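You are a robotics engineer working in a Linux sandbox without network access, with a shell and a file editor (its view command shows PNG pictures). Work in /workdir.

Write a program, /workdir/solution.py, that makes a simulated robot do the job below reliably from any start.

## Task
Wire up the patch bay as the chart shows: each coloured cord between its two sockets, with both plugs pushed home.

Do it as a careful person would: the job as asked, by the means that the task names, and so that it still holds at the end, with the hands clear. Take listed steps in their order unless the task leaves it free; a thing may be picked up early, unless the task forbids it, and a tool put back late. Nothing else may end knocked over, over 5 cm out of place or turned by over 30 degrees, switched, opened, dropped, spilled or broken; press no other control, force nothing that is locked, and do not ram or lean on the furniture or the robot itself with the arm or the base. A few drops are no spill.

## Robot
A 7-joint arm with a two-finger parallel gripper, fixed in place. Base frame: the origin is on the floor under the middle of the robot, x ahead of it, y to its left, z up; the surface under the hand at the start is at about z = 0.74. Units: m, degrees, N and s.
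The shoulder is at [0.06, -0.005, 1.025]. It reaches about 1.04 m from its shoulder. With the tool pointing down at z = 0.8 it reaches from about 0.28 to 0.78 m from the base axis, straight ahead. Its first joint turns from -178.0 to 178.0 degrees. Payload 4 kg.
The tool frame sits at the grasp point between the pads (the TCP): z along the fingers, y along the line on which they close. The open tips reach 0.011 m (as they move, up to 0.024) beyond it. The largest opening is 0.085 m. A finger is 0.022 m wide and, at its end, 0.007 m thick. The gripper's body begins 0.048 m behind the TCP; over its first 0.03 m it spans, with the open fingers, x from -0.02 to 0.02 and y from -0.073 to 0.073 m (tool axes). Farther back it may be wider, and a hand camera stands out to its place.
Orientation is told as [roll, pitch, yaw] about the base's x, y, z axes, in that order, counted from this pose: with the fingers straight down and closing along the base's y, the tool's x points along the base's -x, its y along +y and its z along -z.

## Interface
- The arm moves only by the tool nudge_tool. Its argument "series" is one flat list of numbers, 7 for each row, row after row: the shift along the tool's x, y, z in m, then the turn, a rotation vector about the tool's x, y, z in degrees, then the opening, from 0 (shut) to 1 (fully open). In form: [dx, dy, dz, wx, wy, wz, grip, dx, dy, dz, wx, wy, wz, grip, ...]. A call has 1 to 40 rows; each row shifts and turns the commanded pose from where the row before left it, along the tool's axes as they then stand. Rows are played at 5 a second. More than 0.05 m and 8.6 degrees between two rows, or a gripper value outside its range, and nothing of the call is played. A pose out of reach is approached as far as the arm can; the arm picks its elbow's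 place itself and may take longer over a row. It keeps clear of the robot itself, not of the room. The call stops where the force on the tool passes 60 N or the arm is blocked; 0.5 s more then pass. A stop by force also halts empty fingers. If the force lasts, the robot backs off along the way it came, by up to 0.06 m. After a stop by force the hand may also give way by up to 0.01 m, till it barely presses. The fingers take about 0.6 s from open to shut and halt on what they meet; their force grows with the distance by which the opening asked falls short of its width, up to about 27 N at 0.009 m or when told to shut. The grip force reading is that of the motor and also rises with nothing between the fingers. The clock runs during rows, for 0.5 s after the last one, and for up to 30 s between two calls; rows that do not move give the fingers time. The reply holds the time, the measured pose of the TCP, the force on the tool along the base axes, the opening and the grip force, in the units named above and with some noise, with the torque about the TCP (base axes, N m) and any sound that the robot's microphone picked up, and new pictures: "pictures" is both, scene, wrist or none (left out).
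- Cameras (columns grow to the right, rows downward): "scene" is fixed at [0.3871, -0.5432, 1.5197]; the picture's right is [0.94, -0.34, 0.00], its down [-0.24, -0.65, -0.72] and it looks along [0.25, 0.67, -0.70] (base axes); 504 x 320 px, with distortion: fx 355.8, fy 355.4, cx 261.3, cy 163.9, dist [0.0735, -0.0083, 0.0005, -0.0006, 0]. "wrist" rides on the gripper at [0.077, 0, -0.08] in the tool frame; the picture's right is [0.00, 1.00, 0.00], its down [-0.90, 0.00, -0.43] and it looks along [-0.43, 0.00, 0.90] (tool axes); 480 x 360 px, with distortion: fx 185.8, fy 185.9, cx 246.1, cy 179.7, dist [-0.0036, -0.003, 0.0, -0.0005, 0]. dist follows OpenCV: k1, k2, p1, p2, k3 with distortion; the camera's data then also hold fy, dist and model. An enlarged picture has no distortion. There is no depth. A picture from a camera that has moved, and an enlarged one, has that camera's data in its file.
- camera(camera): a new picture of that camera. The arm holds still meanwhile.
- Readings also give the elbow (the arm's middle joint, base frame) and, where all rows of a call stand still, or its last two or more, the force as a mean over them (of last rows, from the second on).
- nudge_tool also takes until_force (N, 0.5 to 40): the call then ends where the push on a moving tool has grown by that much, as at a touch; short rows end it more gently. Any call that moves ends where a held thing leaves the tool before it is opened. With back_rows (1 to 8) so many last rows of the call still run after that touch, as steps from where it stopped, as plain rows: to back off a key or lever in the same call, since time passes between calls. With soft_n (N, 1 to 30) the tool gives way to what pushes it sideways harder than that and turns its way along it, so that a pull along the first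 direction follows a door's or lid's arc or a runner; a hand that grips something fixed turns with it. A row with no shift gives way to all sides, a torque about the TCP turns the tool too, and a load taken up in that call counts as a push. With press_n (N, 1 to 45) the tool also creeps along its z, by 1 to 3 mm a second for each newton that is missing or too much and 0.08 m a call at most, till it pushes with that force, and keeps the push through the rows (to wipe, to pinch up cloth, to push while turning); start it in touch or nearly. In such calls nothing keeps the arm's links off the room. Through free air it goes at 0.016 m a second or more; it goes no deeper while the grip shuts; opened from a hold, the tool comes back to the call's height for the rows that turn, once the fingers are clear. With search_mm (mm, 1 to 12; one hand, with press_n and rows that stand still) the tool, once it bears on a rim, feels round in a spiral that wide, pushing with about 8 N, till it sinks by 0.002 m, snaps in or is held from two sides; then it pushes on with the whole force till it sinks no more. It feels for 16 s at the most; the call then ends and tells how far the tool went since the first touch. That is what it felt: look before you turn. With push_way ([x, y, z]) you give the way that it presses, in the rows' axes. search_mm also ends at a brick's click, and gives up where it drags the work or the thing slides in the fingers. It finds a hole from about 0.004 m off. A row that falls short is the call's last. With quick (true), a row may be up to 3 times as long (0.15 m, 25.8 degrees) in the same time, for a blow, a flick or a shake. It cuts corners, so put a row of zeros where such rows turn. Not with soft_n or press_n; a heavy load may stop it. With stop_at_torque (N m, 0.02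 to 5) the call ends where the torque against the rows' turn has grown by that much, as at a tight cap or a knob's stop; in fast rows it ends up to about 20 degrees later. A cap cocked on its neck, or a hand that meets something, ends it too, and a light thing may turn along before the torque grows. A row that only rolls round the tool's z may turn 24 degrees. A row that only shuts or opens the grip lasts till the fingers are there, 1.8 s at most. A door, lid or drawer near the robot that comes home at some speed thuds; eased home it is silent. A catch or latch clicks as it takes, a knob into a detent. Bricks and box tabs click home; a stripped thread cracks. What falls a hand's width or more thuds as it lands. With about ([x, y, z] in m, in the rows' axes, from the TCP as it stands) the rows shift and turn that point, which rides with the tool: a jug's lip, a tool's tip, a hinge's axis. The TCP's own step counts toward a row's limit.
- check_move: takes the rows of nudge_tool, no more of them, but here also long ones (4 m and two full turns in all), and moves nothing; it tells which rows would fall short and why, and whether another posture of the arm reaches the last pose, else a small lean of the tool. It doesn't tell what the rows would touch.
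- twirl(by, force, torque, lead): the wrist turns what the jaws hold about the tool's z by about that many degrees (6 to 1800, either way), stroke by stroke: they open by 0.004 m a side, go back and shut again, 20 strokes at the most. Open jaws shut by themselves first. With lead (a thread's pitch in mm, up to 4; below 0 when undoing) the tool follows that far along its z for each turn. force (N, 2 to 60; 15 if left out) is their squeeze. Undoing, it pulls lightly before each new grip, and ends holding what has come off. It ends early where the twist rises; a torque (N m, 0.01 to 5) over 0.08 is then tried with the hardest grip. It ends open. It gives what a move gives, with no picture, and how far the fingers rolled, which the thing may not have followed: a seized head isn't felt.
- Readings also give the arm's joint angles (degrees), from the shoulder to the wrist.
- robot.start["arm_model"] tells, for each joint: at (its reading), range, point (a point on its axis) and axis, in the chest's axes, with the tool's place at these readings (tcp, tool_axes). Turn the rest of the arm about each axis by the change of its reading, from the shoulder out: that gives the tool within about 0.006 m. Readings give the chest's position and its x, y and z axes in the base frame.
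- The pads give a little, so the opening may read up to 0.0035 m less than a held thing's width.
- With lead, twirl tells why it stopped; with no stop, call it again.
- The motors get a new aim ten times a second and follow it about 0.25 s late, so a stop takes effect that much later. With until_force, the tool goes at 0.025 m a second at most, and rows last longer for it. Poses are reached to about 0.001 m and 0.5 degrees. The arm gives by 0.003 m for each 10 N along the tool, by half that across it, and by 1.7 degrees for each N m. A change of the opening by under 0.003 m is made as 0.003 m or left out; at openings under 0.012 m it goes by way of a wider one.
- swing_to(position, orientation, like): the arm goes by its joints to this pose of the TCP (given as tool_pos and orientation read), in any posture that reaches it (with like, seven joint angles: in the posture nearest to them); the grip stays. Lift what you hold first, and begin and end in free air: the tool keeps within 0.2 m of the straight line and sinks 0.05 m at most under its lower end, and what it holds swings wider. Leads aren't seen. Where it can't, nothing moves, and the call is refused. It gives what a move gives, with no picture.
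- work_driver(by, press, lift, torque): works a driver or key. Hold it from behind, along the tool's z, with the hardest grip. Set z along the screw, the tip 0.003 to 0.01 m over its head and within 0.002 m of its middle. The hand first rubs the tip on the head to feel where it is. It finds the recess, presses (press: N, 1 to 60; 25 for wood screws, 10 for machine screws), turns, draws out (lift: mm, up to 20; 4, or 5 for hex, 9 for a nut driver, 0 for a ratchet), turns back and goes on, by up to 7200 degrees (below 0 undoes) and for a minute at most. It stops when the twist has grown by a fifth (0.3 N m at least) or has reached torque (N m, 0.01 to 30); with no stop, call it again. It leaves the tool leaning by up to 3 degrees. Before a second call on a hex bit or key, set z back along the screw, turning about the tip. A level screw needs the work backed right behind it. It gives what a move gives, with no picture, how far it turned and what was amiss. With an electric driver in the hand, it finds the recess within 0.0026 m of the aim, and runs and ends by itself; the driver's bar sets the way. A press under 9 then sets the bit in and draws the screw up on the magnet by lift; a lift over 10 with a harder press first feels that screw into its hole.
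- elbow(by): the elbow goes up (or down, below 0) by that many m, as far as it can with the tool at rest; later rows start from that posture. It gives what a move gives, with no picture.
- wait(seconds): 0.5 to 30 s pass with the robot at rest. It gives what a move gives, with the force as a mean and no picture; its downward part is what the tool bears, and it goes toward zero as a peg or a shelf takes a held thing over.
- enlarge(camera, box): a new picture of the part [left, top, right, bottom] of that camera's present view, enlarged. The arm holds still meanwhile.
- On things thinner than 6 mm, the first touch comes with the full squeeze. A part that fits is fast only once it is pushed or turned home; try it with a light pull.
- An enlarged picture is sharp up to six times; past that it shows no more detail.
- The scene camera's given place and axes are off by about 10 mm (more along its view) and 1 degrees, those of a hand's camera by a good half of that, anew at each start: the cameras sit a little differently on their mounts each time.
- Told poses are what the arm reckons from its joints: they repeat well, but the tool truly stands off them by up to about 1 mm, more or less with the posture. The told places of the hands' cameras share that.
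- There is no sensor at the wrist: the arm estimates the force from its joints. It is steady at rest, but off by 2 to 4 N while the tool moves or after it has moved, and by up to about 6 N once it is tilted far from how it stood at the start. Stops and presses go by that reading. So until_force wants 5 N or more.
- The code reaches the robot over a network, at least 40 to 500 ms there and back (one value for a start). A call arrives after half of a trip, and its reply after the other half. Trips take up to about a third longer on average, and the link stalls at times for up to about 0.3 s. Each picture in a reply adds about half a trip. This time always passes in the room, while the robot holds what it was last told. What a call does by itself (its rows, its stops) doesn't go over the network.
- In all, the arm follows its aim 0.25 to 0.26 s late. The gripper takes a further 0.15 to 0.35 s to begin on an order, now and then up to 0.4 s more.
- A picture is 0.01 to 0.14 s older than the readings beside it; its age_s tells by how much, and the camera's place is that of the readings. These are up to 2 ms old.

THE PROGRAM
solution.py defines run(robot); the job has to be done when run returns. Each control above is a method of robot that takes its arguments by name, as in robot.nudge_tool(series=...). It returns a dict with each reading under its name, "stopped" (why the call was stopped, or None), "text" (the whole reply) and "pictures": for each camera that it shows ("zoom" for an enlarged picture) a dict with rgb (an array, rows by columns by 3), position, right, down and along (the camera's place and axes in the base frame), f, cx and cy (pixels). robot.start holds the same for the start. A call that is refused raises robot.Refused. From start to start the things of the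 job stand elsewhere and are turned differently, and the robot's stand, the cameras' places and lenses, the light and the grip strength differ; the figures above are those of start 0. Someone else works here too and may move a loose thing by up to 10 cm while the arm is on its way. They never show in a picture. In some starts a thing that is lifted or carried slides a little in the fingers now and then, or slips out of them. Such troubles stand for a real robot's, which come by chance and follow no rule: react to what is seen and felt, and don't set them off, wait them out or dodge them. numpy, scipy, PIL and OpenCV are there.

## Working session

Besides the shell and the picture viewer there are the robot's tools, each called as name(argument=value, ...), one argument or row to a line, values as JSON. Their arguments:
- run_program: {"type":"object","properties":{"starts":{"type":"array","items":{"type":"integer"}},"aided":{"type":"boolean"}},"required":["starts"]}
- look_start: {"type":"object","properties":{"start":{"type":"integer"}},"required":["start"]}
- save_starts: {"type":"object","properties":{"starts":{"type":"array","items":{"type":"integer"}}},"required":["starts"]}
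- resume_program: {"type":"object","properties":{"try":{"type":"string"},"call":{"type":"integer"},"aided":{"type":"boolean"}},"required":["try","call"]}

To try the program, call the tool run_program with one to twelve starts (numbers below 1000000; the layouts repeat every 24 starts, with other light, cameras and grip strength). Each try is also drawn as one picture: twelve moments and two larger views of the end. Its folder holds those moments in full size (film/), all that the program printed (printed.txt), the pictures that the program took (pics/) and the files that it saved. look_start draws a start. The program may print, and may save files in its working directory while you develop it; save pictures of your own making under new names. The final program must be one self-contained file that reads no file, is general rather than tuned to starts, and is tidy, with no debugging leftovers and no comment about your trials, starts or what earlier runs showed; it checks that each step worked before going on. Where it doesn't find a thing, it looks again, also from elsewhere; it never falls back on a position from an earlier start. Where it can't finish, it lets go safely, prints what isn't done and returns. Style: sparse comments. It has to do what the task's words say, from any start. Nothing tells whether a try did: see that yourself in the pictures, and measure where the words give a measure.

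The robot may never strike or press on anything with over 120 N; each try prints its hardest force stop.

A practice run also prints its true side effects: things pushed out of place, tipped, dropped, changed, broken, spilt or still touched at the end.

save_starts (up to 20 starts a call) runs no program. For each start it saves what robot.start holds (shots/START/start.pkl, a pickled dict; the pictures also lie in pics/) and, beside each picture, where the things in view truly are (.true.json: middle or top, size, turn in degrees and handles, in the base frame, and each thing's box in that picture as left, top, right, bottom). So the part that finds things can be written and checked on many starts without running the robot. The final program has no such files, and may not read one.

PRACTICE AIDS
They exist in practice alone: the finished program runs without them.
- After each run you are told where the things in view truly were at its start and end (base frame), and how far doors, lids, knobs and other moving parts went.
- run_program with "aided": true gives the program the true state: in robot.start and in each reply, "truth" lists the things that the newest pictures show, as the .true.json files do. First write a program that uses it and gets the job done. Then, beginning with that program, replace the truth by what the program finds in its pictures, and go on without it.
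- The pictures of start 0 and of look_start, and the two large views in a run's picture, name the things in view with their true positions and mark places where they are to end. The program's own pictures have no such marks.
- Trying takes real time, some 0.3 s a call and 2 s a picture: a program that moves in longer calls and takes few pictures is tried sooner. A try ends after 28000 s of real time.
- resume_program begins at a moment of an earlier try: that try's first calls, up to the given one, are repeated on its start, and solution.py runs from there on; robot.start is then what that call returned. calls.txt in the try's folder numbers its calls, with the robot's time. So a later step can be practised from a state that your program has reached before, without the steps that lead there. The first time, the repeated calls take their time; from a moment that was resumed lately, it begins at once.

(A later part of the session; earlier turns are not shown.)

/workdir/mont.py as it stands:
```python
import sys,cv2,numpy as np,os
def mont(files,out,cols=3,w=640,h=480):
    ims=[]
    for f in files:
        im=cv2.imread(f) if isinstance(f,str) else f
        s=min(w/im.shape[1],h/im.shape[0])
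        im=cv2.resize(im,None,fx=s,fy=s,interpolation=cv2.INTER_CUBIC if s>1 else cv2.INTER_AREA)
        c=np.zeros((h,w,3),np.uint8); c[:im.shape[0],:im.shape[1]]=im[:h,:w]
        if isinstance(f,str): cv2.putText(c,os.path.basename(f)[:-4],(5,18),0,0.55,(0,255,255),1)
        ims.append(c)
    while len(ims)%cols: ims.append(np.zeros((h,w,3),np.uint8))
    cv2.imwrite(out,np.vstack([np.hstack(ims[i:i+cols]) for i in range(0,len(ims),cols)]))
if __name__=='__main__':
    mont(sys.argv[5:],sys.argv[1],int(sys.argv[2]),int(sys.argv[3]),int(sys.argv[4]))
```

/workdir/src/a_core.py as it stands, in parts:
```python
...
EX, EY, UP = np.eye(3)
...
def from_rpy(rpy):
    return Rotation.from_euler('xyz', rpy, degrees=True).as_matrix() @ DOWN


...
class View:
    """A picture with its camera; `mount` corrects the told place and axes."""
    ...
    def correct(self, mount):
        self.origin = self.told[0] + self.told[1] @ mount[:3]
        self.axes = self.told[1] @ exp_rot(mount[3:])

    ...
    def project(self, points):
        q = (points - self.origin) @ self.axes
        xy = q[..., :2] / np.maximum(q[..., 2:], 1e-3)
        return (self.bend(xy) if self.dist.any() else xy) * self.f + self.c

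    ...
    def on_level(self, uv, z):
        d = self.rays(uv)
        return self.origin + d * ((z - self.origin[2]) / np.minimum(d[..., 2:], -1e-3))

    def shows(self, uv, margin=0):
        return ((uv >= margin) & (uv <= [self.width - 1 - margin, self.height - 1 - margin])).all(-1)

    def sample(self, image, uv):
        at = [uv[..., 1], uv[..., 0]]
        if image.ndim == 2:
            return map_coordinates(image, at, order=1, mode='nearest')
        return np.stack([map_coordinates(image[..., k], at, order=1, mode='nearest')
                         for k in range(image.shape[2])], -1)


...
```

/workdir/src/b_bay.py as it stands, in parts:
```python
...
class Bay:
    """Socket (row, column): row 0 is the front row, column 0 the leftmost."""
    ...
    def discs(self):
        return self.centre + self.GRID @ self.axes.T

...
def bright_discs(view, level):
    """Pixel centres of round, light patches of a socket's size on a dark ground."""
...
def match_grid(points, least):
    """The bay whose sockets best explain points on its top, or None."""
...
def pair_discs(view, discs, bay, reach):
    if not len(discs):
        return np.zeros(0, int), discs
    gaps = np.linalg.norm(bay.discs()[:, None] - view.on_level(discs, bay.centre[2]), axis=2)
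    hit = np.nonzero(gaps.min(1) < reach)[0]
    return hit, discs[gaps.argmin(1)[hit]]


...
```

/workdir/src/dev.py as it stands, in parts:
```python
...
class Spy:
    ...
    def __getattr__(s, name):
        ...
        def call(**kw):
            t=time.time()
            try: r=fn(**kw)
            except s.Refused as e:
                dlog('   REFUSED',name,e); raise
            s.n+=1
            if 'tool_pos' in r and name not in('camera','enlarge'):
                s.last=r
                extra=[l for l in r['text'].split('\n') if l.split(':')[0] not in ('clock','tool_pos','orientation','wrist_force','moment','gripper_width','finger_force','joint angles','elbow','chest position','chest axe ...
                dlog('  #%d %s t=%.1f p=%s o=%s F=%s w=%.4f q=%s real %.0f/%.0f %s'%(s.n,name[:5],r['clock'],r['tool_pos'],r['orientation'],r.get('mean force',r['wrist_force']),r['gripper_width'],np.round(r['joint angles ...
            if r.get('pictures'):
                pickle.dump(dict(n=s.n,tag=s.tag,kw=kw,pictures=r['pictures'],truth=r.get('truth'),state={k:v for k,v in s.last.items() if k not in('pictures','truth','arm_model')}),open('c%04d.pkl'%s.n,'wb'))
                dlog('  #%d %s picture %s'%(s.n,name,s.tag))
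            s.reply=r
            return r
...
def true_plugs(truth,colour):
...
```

run_program(
  starts=[0,14,23,9],
  aided=true,
)

```text
start 0: the program ran to its end; ended at 99 s after 38 calls; force stops 0; side effects: none; picture: runs/007_start0/film.png
truly, at the start (base frame, m): orange patch cord middle [0.539, -0.129, 0.752]; orange jack plug middle [0.522, -0.011, 0.756], turned -179.0 degrees; orange jack plug middle [0.556, -0.011, 0.756], turned -180.0 degrees; green patch cord middle [0.539, 0.589, 0.752]; green jack plug middle [0.522, 0.471, 0.756], turned 0.0 degrees; green jack plug middle [0.556, 0.471, 0.756], turned -1.0 degrees; red patch cord middle [0.613, 0.589, 0.752]; red jack plug middle [0.596, 0.471, 0.756], turned -1.0 degrees; red jack plug middle [0.63, 0.471, 0.756], turned -180.0 degrees; white patch cord middle [0.687, 0.589, 0.752]; white jack plug middle [0.67, 0.471, 0.756], turned 0.0 degrees; white jack plug middle [0.704, 0.471, 0.756], turned -1.0 degrees; purple patch cord middle [0.761, 0.589, 0.752]; purple jack plug middle [0.744, 0.471, 0.756], turned -1.0 degrees; purple jack plug middle [0.778, 0.471, 0.756], turned -180.0 degrees; blue patch cord middle [0.613, -0.129, 0.752]
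truly, at the end (base frame, m): orange patch cord middle [0.539, -0.129, 0.752]; orange jack plug middle [0.522, -0.011, 0.756], turned -179.0 degrees; orange jack plug middle [0.556, -0.011, 0.756], turned -180.0 degrees; green patch cord middle [0.458, 0.215, 0.744]; green jack plug middle [0.454, 0.096, 0.748], turned -109.0 degrees; green jack plug middle [0.419, 0.113, 0.747], turned 149.0 degrees; red patch cord middle [0.614, 0.589, 0.752]; red jack plug middle [0.597, 0.471, 0.756], turned 0.0 degrees; red jack plug middle [0.631, 0.471, 0.756], turned -180.0 degrees; white patch cord middle [0.688, 0.589, 0.752]; white jack plug middle [0.671, 0.471, 0.756], turned 0.0 degrees; white jack plug middle [0.705, 0.471, 0.756], turned -1.0 degrees; purple patch cord middle [0.762, 0.589, 0.752]; purple jack plug middle [0.745, 0.471, 0.756], turned -1.0 degrees; purple jack plug middle [0.779, 0.471, 0.756], turned -180.0 degrees; blue patch cord middle [0.613, -0.129, 0.752]

start 14: the program ran to its end; ended at 69 s after 36 calls; force stops 1, the hardest at 60 N; side effects: none; picture: runs/007_start14/film.png
truly, at the start (base frame, m): orange patch cord middle [0.539, -0.129, 0.752]; orange jack plug middle [0.522, -0.011, 0.756], turned -179.0 degrees; orange jack plug middle [0.556, -0.011, 0.756], turned -180.0 degrees; green patch cord middle [0.534, 0.588, 0.752]; green jack plug middle [0.52, 0.47, 0.756], turned 1.0 degrees; green jack plug middle [0.554, 0.471, 0.756], turned 1.0 degrees; red patch cord middle [0.608, 0.591, 0.752]; red jack plug middle [0.594, 0.472, 0.756], turned 1.0 degrees; red jack plug middle [0.628, 0.473, 0.756], turned -178.0 degrees; white patch cord middle [0.682, 0.592, 0.752]; white jack plug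 middle [0.668, 0.474, 0.756], turned 1.0 degrees; white jack plug middle [0.702, 0.475, 0.756], turned 1.0 degrees; purple patch cord middle [0.756, 0.594, 0.752]; purple jack plug middle [0.742, 0.476, 0.756], turned 1.0 degrees; purple jack plug middle [0.776, 0.477, 0.756], turned -178.0 degrees; blue patch cord middle [0.613, -0.129, 0.752]
truly, at the end (base frame, m): orange patch cord middle [0.539, -0.129, 0.752]; orange jack plug middle [0.522, -0.011, 0.756], turned -179.0 degrees; orange jack plug middle [0.556, -0.011, 0.756], turned -180.0 degrees; green patch cord middle [0.573, 0.149, 0.829]; green jack plug middle [0.552, 0.219, 0.795], turned -158.0 degrees; green jack plug middle [0.446, 0.117, 0.757], turned -100.0 degrees; red patch cord middle [0.61, 0.592, 0.752]; red jack plug middle [0.597, 0.473, 0.756], turned 1.0 degrees; red jack plug middle [0.631, 0.474, 0.756], turned -178.0 degrees; white patch cord middle [0.684, 0.593, 0.752]; white jack plug middle [0.671, 0.475, 0.756], turned 1.0 degrees; white jack plug middle [0.705, 0.476, 0.756], turned 1.0 degrees; purple patch cord middle [0.758, 0.595, 0.752]; purple jack plug middle [0.745, 0.477, 0.756], turned 0.0 degrees; purple jack plug middle [0.778, 0.478, 0.756], turned -178.0 degrees; blue patch cord middle [0.613, -0.129, 0.752]

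start 23: the program ran to its end; ended at 71 s after 34 calls; force stops 0; side effects: none; picture: runs/007_start23/film.png
truly, at the start (base frame, m): orange patch cord middle [0.541, -0.332, 0.752]; orange jack plug middle [0.527, -0.213, 0.756], turned 180.0 degrees; orange jack plug middle [0.561, -0.214, 0.756], turned 179.0 degrees; green patch cord middle [0.535, 0.386, 0.752]; green jack plug middle [0.52, 0.268, 0.756], turned 1.0 degrees; green jack plug middle [0.554, 0.268, 0.756], turned 0.0 degrees; red patch cord middle [0.608, 0.388, 0.752]; red jack plug middle [0.594, 0.269, 0.756], turned 1.0 degrees; red jack plug middle [0.628, 0.27, 0.756], turned -179.0 degrees; white patch cord middle [0.683, 0.389, 0.752]; white jack plug middle [0.668, 0.271, 0.756], turned 1.0 degrees; white jack plug middle [0.702, 0.272, 0.756], turned 0.0 degrees; purple patch cord middle [0.756, 0.391, 0.752]; purple jack plug middle [0.742, 0.272, 0.756], turned 1.0 degrees; purple jack plug middle [0.776, 0.273, 0.756], turned -179.0 degrees; blue patch cord middle [0.615, -0.333, 0.752]
truly, at the end (base frame, m): orange patch cord middle [0.455, 0.057, 0.743]; orange jack plug middle [0.433, 0.175, 0.747], turned -14.0 degrees; orange jack plug middle [0.458, 0.173, 0.747], turned -169.0 degrees; green patch cord middle [0.535, 0.386, 0.752]; green jack plug middle [0.52, 0.268, 0.756], turned 1.0 degrees; green jack plug middle [0.554, 0.268, 0.756], turned 0.0 degrees; red patch cord middle [0.608, 0.388, 0.752]; red jack plug middle [0.594, 0.269, 0.756], turned 1.0 degrees; red jack plug middle [0.628, 0.27, 0.756], turned -179.0 degrees; white patch cord middle [0.683, 0.389, 0.752]; white jack plug middle [0.668, 0.271, 0.756], turned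 1.0 degrees; white jack plug middle [0.702, 0.272, 0.756], turned 0.0 degrees; purple patch cord middle [0.756, 0.391, 0.752]; purple jack plug middle [0.742, 0.272, 0.756], turned 1.0 degrees; purple jack plug middle [0.776, 0.273, 0.756], turned -179.0 degrees; blue patch cord middle [0.619, -0.334, 0.752]

start 9: the program ran to its end; ended at 51 s after 25 calls; force stops 0; side effects: none; picture: runs/007_start9/film.png
truly, at the start (base frame, m): orange patch cord middle [0.534, -0.237, 0.752]; orange jack plug middle [0.523, -0.117, 0.756], turned 178.0 degrees; orange jack plug middle [0.557, -0.119, 0.756], turned 177.0 degrees; green patch cord middle [0.532, 0.515, 0.752]; green jack plug middle [0.523, 0.397, 0.756], turned 4.0 degrees; green jack plug middle [0.557, 0.399, 0.756], turned 3.0 degrees; red patch cord middle [0.606, 0.521, 0.752]; red jack plug middle [0.597, 0.402, 0.756], turned 3.0 degrees; red jack plug middle [0.63, 0.404, 0.756], turned -176.0 degrees; white patch cord middle [0.68, 0.525, 0.752]; white jack plug middle [0.67, 0.407, 0.756], turned 4.0 degrees; white jack plug middle [0.704, 0.409, 0.756], turned 3.0 degrees; purple patch cord middle [0.754, 0.53, 0.752]; purple jack plug middle [0.744, 0.411, 0.756], turned 3.0 degrees; purple jack plug middle [0.778, 0.414, 0.756], turned -176.0 degrees; blue patch cord middle [0.608, -0.24, 0.752]
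truly, at the end (base frame, m): orange patch cord middle [0.534, -0.237, 0.752]; orange jack plug middle [0.523, -0.117, 0.756], turned 178.0 degrees; orange jack plug middle [0.557, -0.119, 0.756], turned 177.0 degrees; green patch cord middle [0.51, 0.172, 0.783]; green jack plug middle [0.543, 0.116, 0.794], turned -177.0 degrees; green jack plug middle [0.486, 0.323, 0.747], turned -171.0 degrees; red patch cord middle [0.609, 0.522, 0.752]; red jack plug middle [0.6, 0.403, 0.756], turned 3.0 degrees; red jack plug middle [0.634, 0.405, 0.756], turned -176.0 degrees; white patch cord middle [0.683, 0.527, 0.752]; white jack plug middle [0.674, 0.408, 0.756], turned 3.0 degrees; white jack plug middle [0.708, 0.41, 0.756], turned 3.0 degrees; purple patch cord middle [0.757, 0.531, 0.752]; purple jack plug middle [0.748, 0.413, 0.756], turned 2.0 degrees; purple jack plug middle [0.782, 0.415, 0.756], turned -176.0 degrees; blue patch cord middle [0.608, -0.24, 0.752]
```

```bash
cd /workdir; cat > sheet.py <<'EOF'
import sys,glob,pickle,cv2,re
from mont import mont
def load(run,pat='.',lo=0,hi=99999,cam=None):
    out=[]
    for f in sorted(glob.glob(f'runs/{run}/c[0-9]*.pkl')):
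        if not lo<=int(f[-8:-4])<=hi: continue
        d=pickle.load(open(f,'rb'))
        if re.search(pat,d['tag']) and (cam is None or d['kw'].get('camera')==cam): out.append(d)
    return out
def tile(d):
    im=list(d['pictures'].values())[-1]['rgb'][:,:,::-1].copy()
    cv2.putText(im,'%d %s'%(d['n'],d['tag']),(5,16),0,0.5,(0,255,255),1); return im
if __name__=='__main__':
    runs,pat,cols=sys.argv[1].split(','),sys.argv[2],int(sys.argv[3])
    lo,hi=(int(sys.argv[4]),int(sys.argv[5])) if len(sys.argv)>5 else (0,99999)
    cam=sys.argv[6] if len(sys.argv)>6 else None
    ims=[tile(d) for r in runs for d in load(r,pat,lo,hi,cam)]
    w=min(640,1900//cols); h=int(w*max(i.shape[0]/i.shape[1] for i in ims)); mont(ims,'v/a.png',cols,w,h); print(len(ims))
EOF
for d in runs/007*; do echo $d; grep -v "picture" $d/log.txt | grep -v "^  #.*real [0-9/]* $" | cut -c1-330; done; python3 sheet.py 007_start0,007_start14 . 5
```

```text
runs/007_start0
swing -90.0 -90.00011294549695
  #8 nudge t=26.9 p=[0.4829, 0.4838, 1.0735] o=[-0.1, -0.1, 89.8] F=[-0.9, 0.8, -1.4] w=0.0139 q=[49, 60, 2, 1, -2, 118, -139] real 6/35 out of reach, approached as far as the arm can: row 7 (row 7: joint 4, 6 at its end (1 is at the shoulder); short by 0.005 m and 0.0 degrees)
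[(array([0.488, 0.084, 0.751]), array([ 0.94, -0.32,  0.09])), (array([0.4  , 0.082, 0.747]), array([-0.52, -0.86,  0.  ]))]
swing -90.0 -7.940325142777089
  #28 nudge t=60.8 p=[0.4352, 0.1038, 0.9621] o=[-0.1, 64.8, 160.9] F=[-3.0, -3.3, 0.7] w=0.0267 q=[13, 54, -76, 145, -90, -118, 10] real 2/93 out of reach, approached as far as the arm can: row 3 (row 3: joint 4, 6 at its end (1 is at the shoulder); short by 0.032 m and 0.0 degrees)
  #29 nudge t=61.9 p=[0.4363, 0.105, 0.9501] o=[0.1, 64.9, 160.6] F=[-1.6, -3.1, 0.9] w=0.0267 q=[14, 56, -73, 145, -89, -118, 8] real 1/93 out of reach, approached as far as the arm can: row 2 (row 2: joint 4, 6 at its end (1 is at the shoulder); short by 0.012 m and 0.0 degrees)
  #34 nudge t=93.8 p=[0.3523, 0.2152, 0.7658] o=[1.0, -30.0, -0.4] F=[-2.33, -0.98, 5.83] w=0.0000 q=[24, 52, -46, 142, -69, -62, -164] real 21/125 the tool went since the first touch: [0.0053, 0.0001, 0.0]
[(array([0.488, 0.084, 0.751]), array([ 0.94, -0.32,  0.09])), (array([0.4  , 0.082, 0.747]), array([-0.52, -0.86,  0.  ]))]
runs/007_start14
swing -90.0 9.795153712686238
  #8 nudge t=25.6 p=[0.4804, 0.4838, 1.0741] o=[-0.1, 0.1, 91.0] F=[-1.4, -0.5, -2.8] w=0.0140 q=[49, 59, 3, 3, -3, 117, -138] real 6/34 out of reach, approached as far as the arm can: row 7 (row 7: joint 4, 6 at its end (1 is at the shoulder); short by 0.004 m and 0.0 degrees)
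[(array([0.464, 0.383, 0.746]), array([ 0.36,  0.93, -0.03])), (array([0.303, 0.001, 0.747]), array([-0.66, -0.75,  0.  ]))]
  #32 nudge t=64.5 p=[0.5328, 0.2185, 0.8123] o=[0.7, -32.8, -0.4] F=[-2.05, -2.25, 5.82] w=0.0132 q=[67, 44, 46, 122, 69, -12, 71] real 17/124 the tool went since the first touch: [-0.0019, 0.0, -0.0162] | stops so far: 1, the hardest at 60 N | stopped in row 20: the force on the tool passed its limit at 60 N (the readings are 
  #33 nudge t=65.8 p=[0.5328, 0.2185, 0.8123] o=[0.7, -32.8, -0.4] F=[-1.14, -0.32, 0.1] w=0.0240 q=[67, 44, 46, 122, 69, -12, 71] real 3/126 stops so far: 1, the hardest at 60 N
  #34 nudge t=68.5 p=[0.5082, 0.2173, 1.0257] o=[0.2, -30.0, 0.0] F=[-1.4, -0.2, -1.9] w=0.0240 q=[22, 13, -17, 105, 32, 43, 122] real 2/128 stops so far: 1, the hardest at 60 N
[(array([0.552, 0.22 , 0.759]), array([-0.01,  0.02, -1.  ])), (array([0.414, 0.123, 0.742]), array([-0.89,  0.16, -0.42]))]
runs/007_start23
[(array([0.442, 0.21 , 0.746]), array([ 0.26,  0.97, -0.02])), (array([0.45 , 0.208, 0.747]), array([-0.21,  0.98,  0.  ]))]
  #27 nudge t=41.8 p=[0.4626, 0.1528, 0.8205] o=[-3.1, 61.0, -80.6] F=[-2.5, -2.7, 3.5] w=0.0000 q=[-47, 76, -59, 99, 2, 50, 107] real 2/83 stopped in row 3: the held thing left the tool; the commanded pose is now the measured one
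  #30 nudge t=65.5 p=[0.531, 0.1251, 0.8122] o=[-0.3, -29.4, -0.1] F=[0.37, -0.98, 8.07] w=0.0000 q=[8, 35, -19, 125, 110, 22, 53] real 39/128 the tool went since the first touch: [-0.0001, 0.0, 0.0]
[(array([0.442, 0.21 , 0.746]), array([ 0.24,  0.97, -0.02])), (array([0.451, 0.208, 0.747]), array([-0.19,  0.98,  0.  ]))]
runs/007_start9
[(array([ 0.386, -0.034,  0.747]), array([ 0.07, -1.  ,  0.  ])), (array([0.501, 0.337, 0.747]), array([0.62, 0.79, 0.  ]))]
swing -90.0 15.470833581260441
  #21 nudge t=46.3 p=[0.5254, 0.1158, 0.8127] o=[0.0, -30.6, 1.3] F=[-2.71, 1.99, 5.77] w=0.0143 q=[12, 34, -11, 128, -54, -19, -142] real 21/90 the tool went since the first touch: [-0.0003, -0.0001, -0.0099] | stopped in row 20: it sank and bears again, or is held from two sides; the commanded pose is now the measured one
[(array([0.543, 0.115, 0.758]), array([ 0.  , -0.02, -1.  ])), (array([0.48 , 0.359, 0.747]), array([-0.16,  0.99,  0.  ]))]
26
```

View /workdir/v/a.png

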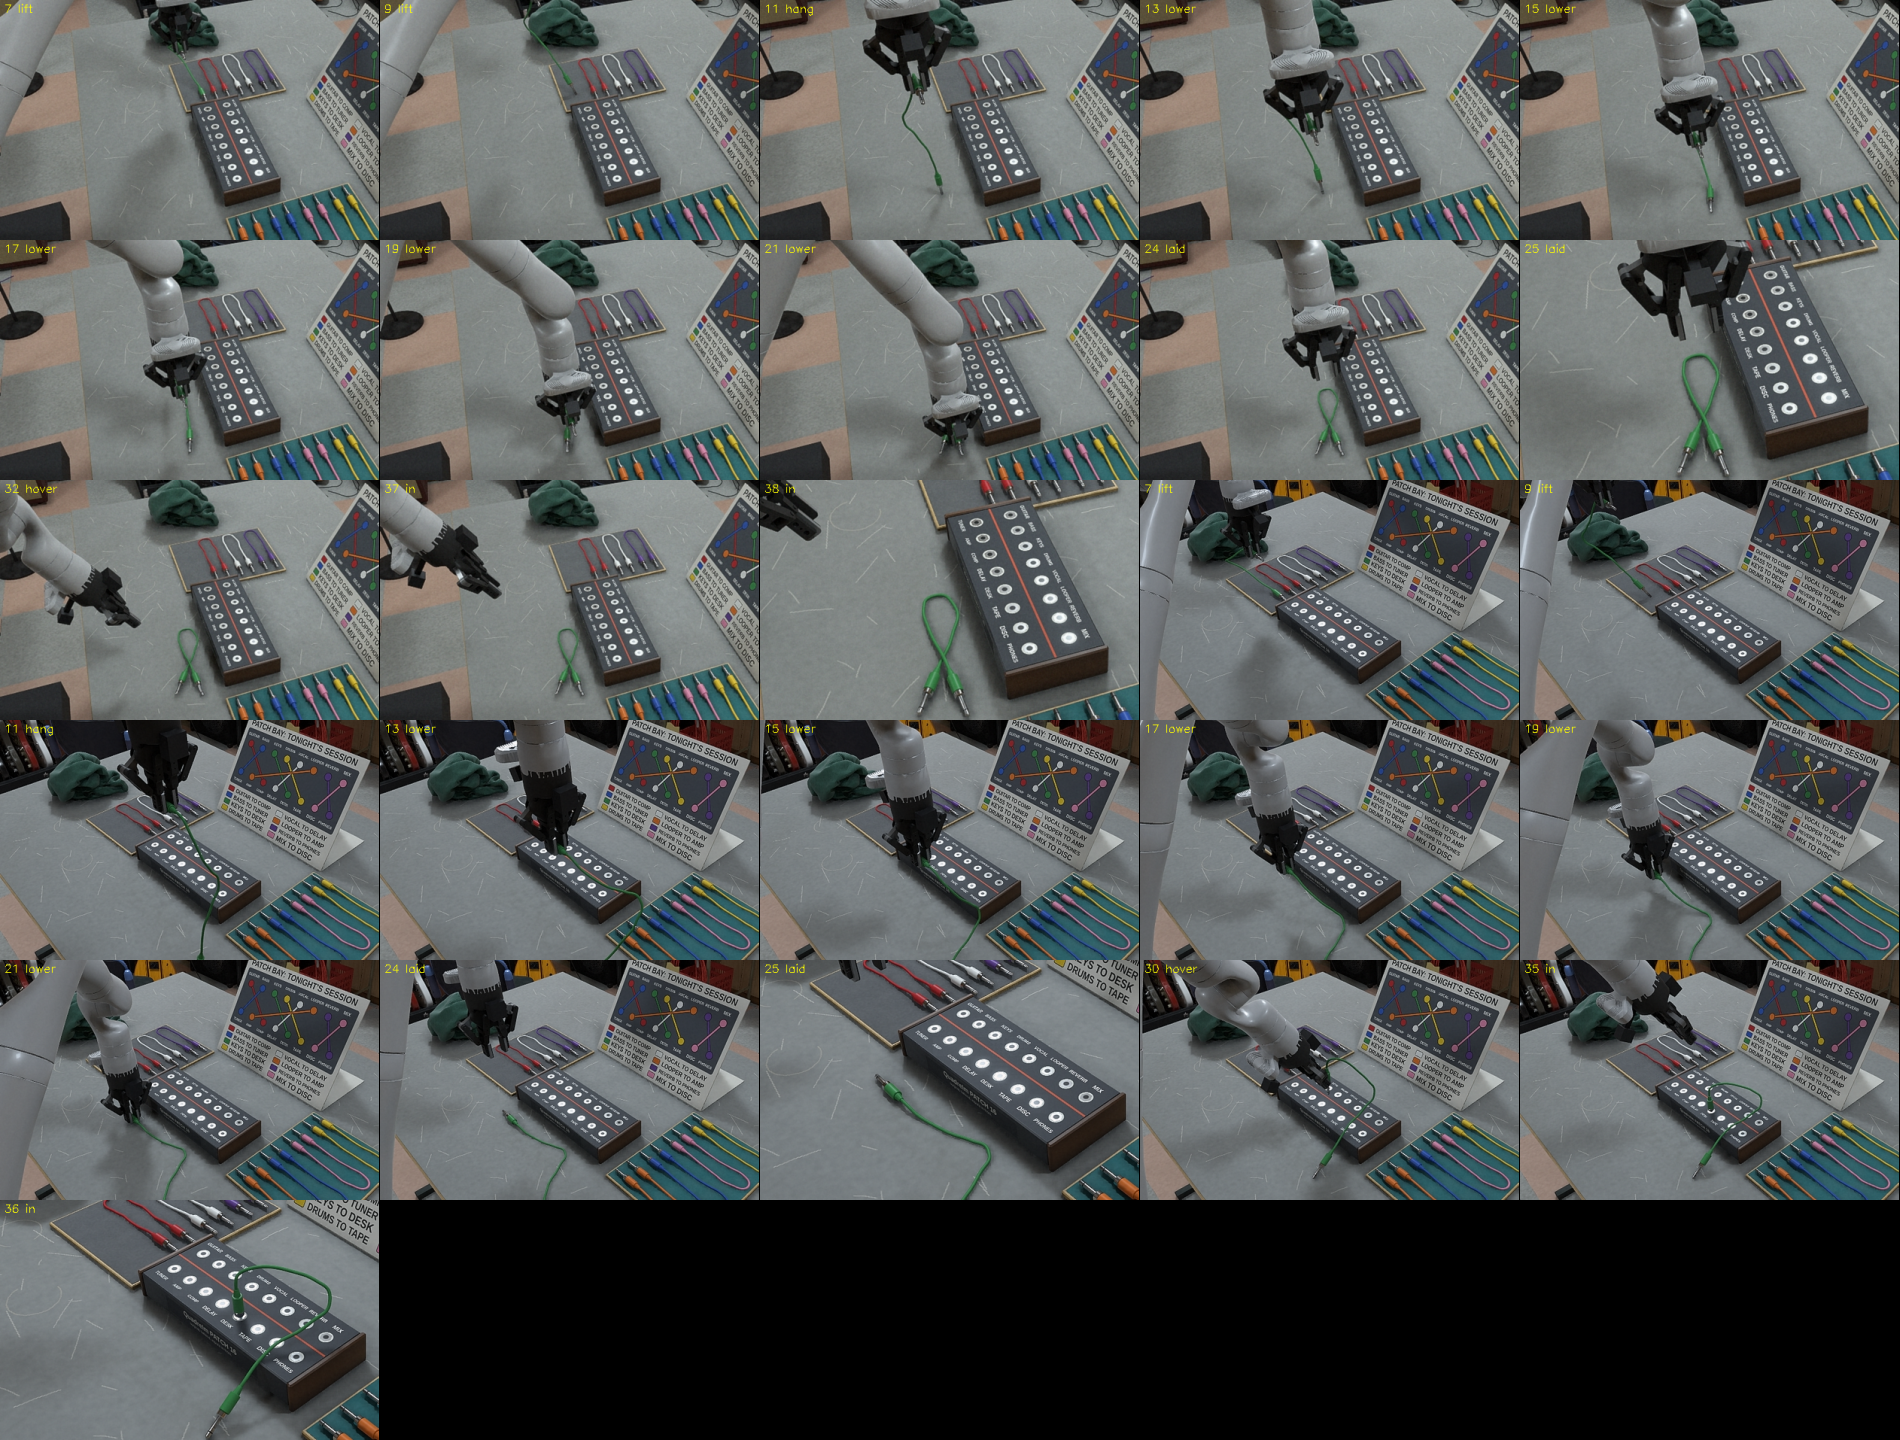

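```bash
cd /workdir; python3 sheet.py 007_start9,007_start23 'drag|laid|hover|in|hang' 5; grep -A3 "#30 \|#31 " runs/007_start14/log.txt | cut -c1-300
```

```text
13
  #30 enlarge picture hover
  #31 nudge t=59.9 p=[0.5344, 0.219, 0.8455] o=[0.2, -29.7, 0.2] F=[-1.5, -1.3, -2.1] w=0.0132 q=[37, 32, 4, 116, 65, 15, 85] real 4/107 
  #32 nudge t=64.5 p=[0.5328, 0.2185, 0.8123] o=[0.7, -32.8, -0.4] F=[-2.05, -2.25, 5.82] w=0.0132 q=[67, 44, 46, 122, 69, -12, 71] real 17/124 the tool went since the first touch: [-0.0019, 0.0, -0.0162] | stops so far: 1, the hardest at 60 N | stopped in row 20: the force on the tool passed its li
  #33 nudge t=65.8 p=[0.5328, 0.2185, 0.8123] o=[0.7, -32.8, -0.4] F=[-1.14, -0.32, 0.1] w=0.0240 q=[67, 44, 46, 122, 69, -12, 71] real 3/126 stops so far: 1, the hardest at 60 N
  #34 nudge t=68.5 p=[0.5082, 0.2173, 1.0257] o=[0.2, -30.0, 0.0] F=[-1.4, -0.2, -1.9] w=0.0240 q=[22, 13, -17, 105, 32, 43, 122] real 2/128 stops so far: 1, the hardest at 60 N
```

View /workdir/v/a.png

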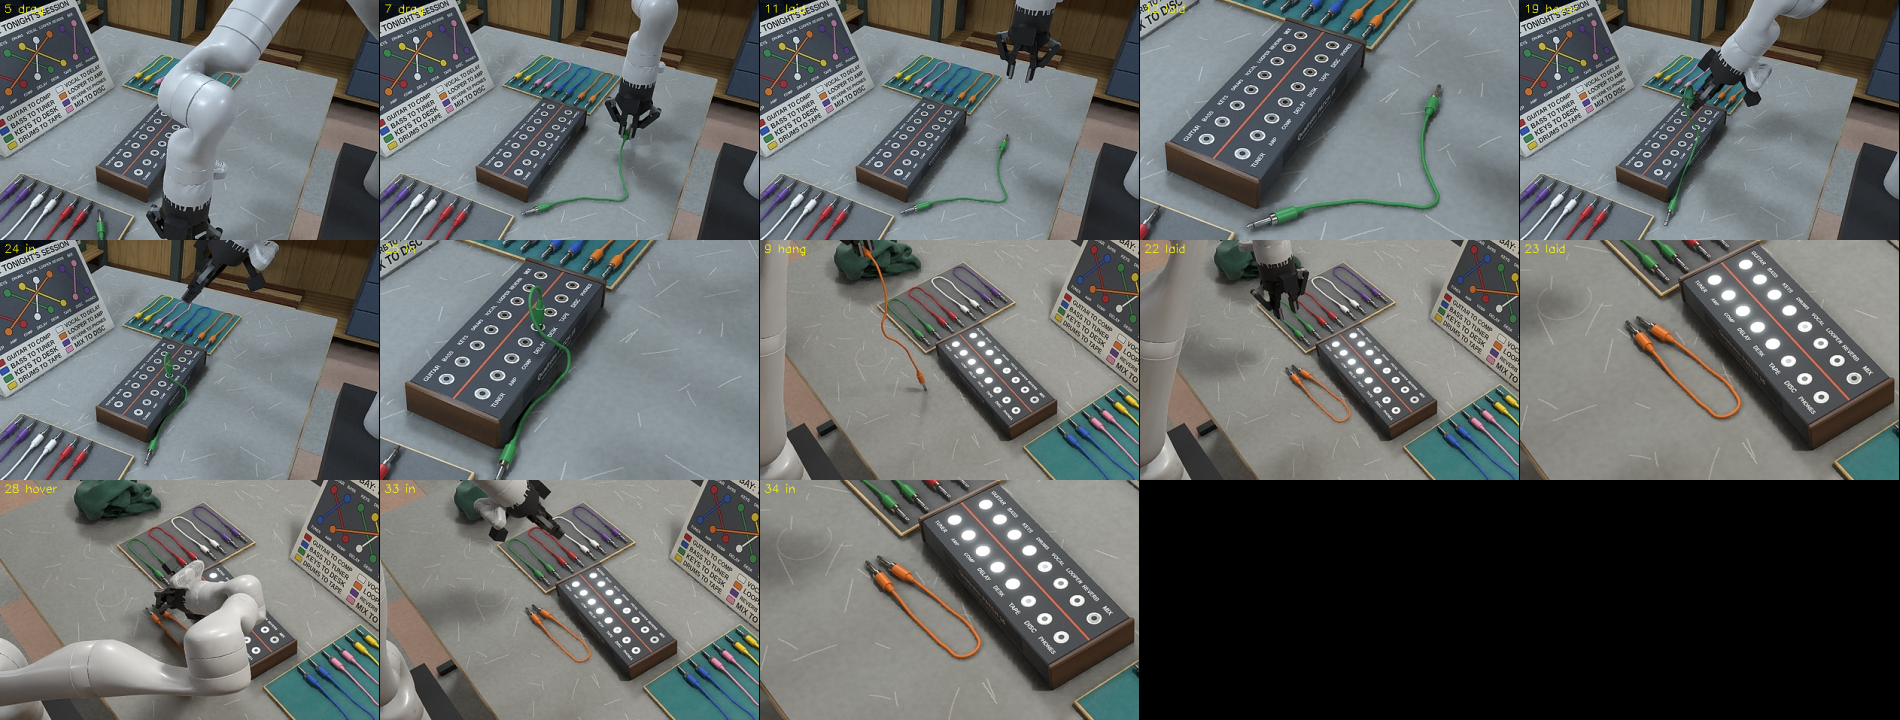

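```bash
cd /workdir; python3 - <<'EOF'
import cv2,numpy as np
P='runs/005_start0/pics/'
a=[cv2.resize(cv2.imread(P+f)[y:y+260,165:335],None,fx=3,fy=3,interpolation=cv2.INTER_CUBIC) for f,y in (('007_zoom.png',100),('013_zoom.png',90),('017_zoom.png',100))]
cv2.imwrite('v/a.png',np.hstack(a))
EOF
python3 - <<'EOF'
import sys,pickle
sys.path.insert(0,'/workdir')
__name__='offline'
import os;os.chdir('/workdir')
exec(open('src/a_core.py').read());exec(open('src/b_bay.py').read())
from sheet import load
m=pickle.load(open('runs/006_start0/cal.pkl','rb'))[0]
import json
c=json.load(open('runs/003_start0/pics/009_zoom.json')); c['rgb']=cv2.imread('runs/003_start0/pics/009_zoom.png')
v=View(c,m)
X,Y=np.meshgrid(np.arange(0.510,0.536,0.00006),np.arange(-0.06,0.03,0.00006),indexing='ij')
uv=v.project(np.stack([X,Y,0*X+0.756],-1)).astype(np.float32)
im=cv2.remap(v.rgb,uv[...,0],uv[...,1],cv2.INTER_CUBIC)
for k in range(-60,31,5):
    u=int((k/1000+0.06)/0.00006); cv2.line(im,(u,0),(u,25),(0,255,255)); cv2.putText(im,str(k),(u+2,40),0,0.45,(0,255,255))
for k in range(510,536,2):
    u=int((k/1000-0.51)/0.00006); cv2.line(im,(0,u),(25,u),(0,255,255)); cv2.putText(im,str(k),(28,u+4),0,0.4,(0,255,255))
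a=cv2.imread('v/a.png'); cv2.imwrite('v/a.png',np.vstack([a[:,:1500],im[:,:1500]]))
EOF
```

```text
Traceback (most recent call last):
  File "<stdin>", line 4, in <module>
ValueError: all the input array dimensions except for the concatenation axis must match exactly, but along dimension 0, the array at index 0 has size 774 and the array at index 1 has size 780
```

View /workdir/v/a.png

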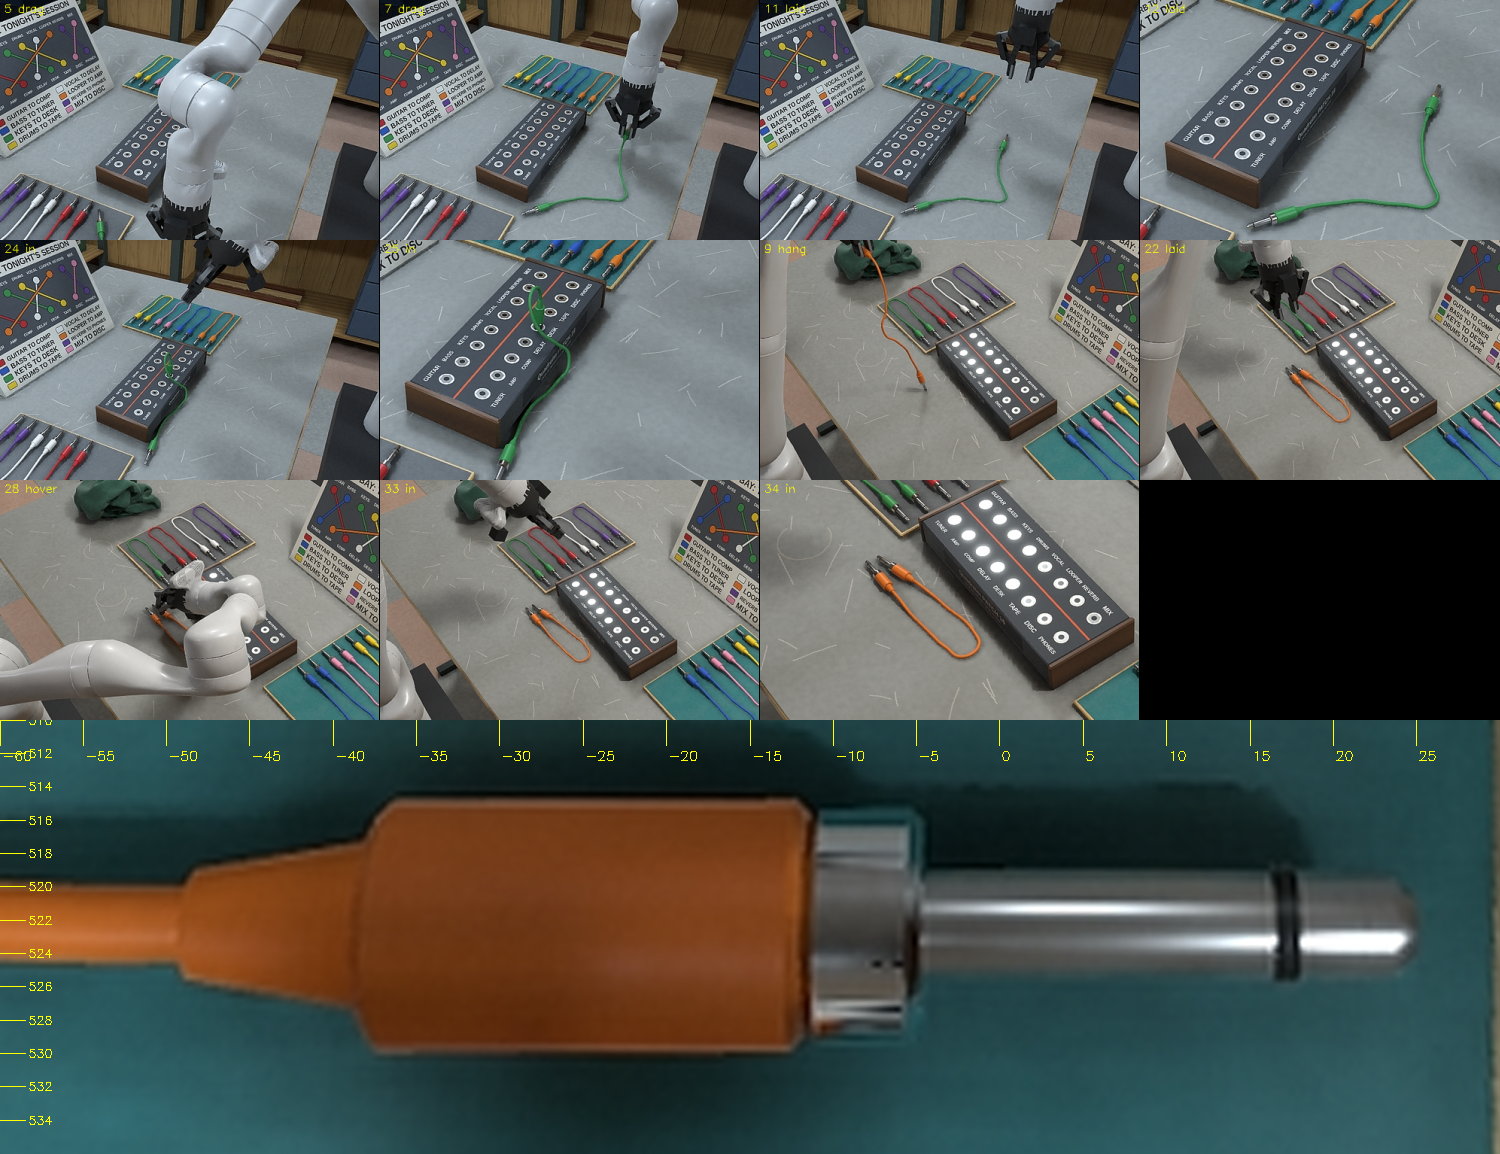

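```bash
cd /workdir; cat > off.py <<'EOF'
import sys,pickle,os,glob,json,time
os.chdir('/workdir')
import numpy as np,cv2
def lib(*parts):
    g={'__name__':'offline'}
    for p in parts: exec(compile(open(f'src/{p}.py').read(),f'src/{p}.py','exec'),g)
    return g
from sheet import load
from mont import mont
EOF
python3 - <<'EOF'
from off import *
globals().update(lib('a_core','b_bay','dev'))
log=pickle.load(open('runs/004_start0/log.pkl','rb'))
bay=Bay([0.5775,0.2361,0.785],-0.42)
# scene camera from sockets
c=json.load(open('runs/003_start0/pics/002_zoom.json')); c['rgb']=cv2.imread('runs/003_start0/pics/002_zoom.png')[:,:,::-1]
v=View(c); d=bright_discs(v,0.785); own=match_grid(v.on_level(d,0.785),10); hit,uv=pair_discs(v,d,own,0.008)
def f(x):
    v.correct(x); return np.r_[(v.project(bay.discs()[hit])-uv).ravel(),x[:3]/0.02,x[3:]/0.03]
m=least_squares(f,np.zeros(6)).x; print(m,len(hit))
def box(lo,hi):
    P=np.array([[x,y,z] for x in(lo[0],hi[0]) for y in(lo[1],hi[1]) for z in(lo[2],hi[2])])
    return [(P[i],P[j]) for i in range(8) for j in range(i) if bin(i^j).count('1')==1]
B=box((-0.062,-0.015,-0.135),(-0.04,0.015,-0.10))+box((0.07,-0.015,-0.11),(0.105,0.015,-0.075))+box((0.04,-0.048,-0.165),(0.075,0.048,-0.14))+box((-0.011,-0.014,-0.014),(0.011,0.014,0.0237))+box((-0.02,-0.068,-0.078),(0.02,0.068,-0.048))
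ims=[]
for r in [log[9],log[17]]+[]:
    w=View(r['pictures']['zoom'],m); p,R=r['pose']; im=cv2.resize(w.rgb[:,:,::-1],None,fx=2,fy=2,interpolation=cv2.INTER_CUBIC); im=(255*(im/255.)**0.6).astype(np.uint8)
    for a,b in B:
        cv2.line(im,tuple((2*w.project(p+R@a)).astype(int)),tuple((2*w.project(p+R@b)).astype(int)),(0,255,255),1)
    ims.append(im[:,150:750])
d=load('007_start0','hover')[0]
w=View(d['pictures']['zoom'],m); p=np.array(d['state']['tool_pos']);R=from_rpy(d['state']['orientation']); im=cv2.resize(w.rgb[:,:,::-1],None,fx=3,fy=3,interpolation=cv2.INTER_CUBIC); im=(255*(im/255.)**0.6).astype(np.uint8)
for a,b in B: cv2.line(im,tuple((3*w.project(p+R@a)).astype(int)),tuple((3*w.project(p+R@b)).astype(int)),(0,255,255),1)
ims.append(im[150:150+ims[0].shape[0],:600])
cv2.imwrite('v/b.png',np.hstack(ims))
names=['orange','blue','pink','yellow','green','red','white','purple']
for run in ['0','4','9','19','23','14']:
    mount=pickle.load(open(f'runs/006_start{run}/cal.pkl','rb'))[0]
    th=json.load(open(f'shots/{run}/pics/000_scene.true.json'))['things']
    C={}
    for n in names:
        P=true_plugs(th,n)
        if len(P)==2: C[n]=P
    o=C['orange']; e=(o[1][0]-o[0][0])/0.034
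    for k,n in enumerate(names[1:4]): C[n]=[(a+e*0.074*(k+1),t) for a,t in o]
    out={}
    for d in load(f'006_start{run}','mats'):
        v=View(list(d['pictures'].values())[0],mount)
        if 'zoom' not in d['pictures']: continue
        for n,P in C.items():
            for tip,t in P:
                uv=v.project(tip-np.linspace(0.04,0.06,8)[:,None]*t+0.003*UP)
                if v.shows(uv,3).all(): out.setdefault(n,[]).append(np.median(v.sample(v.rgb,uv),0))
    v=View(load(f'006_start{run}','cal')[0]['pictures']['wrist'],mount); table=np.median(v.rgb[5:50,100:380].reshape(-1,3),0)
    print(run,table,' '.join('%s%s'%(n[:3],np.median(out[n],0).astype(int).tolist()) for n in names if n in out))
EOF
python3 sheet.py 006_start4,006_start9,006_start19,006_start23 'chart|mats' 4 17 20
```

```text
[ 0.00042993  0.00585564 -0.00609937 -0.00523731  0.00288299  0.00394126] 16
0 [149. 158. 158.] ora[208, 115, 48] blu[75, 111, 199] pin[233, 164, 199] yel[233, 210, 70] gre[66, 146, 85] red[178, 57, 63] whi[226, 238, 242] pur[106, 81, 161]
4 [84. 93. 92.] ora[159, 91, 38] blu[55, 84, 152] pin[161, 111, 138] yel[154, 142, 44] gre[52, 117, 70] red[136, 55, 59] whi[163, 176, 177] pur[85, 74, 123]
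9 [127. 137. 138.] ora[218, 126, 54] blu[78, 119, 213] pin[233, 167, 207] yel[227, 211, 68] gre[77, 168, 102] red[188, 63, 69] whi[237, 249, 251] pur[117, 93, 176]
19 [144. 143. 131.] ora[235, 140, 75] blu[75, 110, 189] pin[236, 154, 175] yel[235, 206, 69] gre[83, 154, 87] red[219, 105, 102] whi[244, 242, 234] pur[152, 120, 183]
23 [139. 138. 128.] ora[235, 150, 98] blu[84, 115, 193] pin[236, 157, 180] yel[220, 197, 92] gre[66, 138, 75] red[184, 52, 53] whi[226, 224, 213] pur[106, 73, 142]
14 [138. 149. 150.] ora[199, 114, 55] blu[76, 113, 203] pin[227, 156, 195] yel[236, 213, 67] gre[64, 143, 85] red[174, 60, 66] whi[218, 232, 235] pur[107, 88, 159]
12
```

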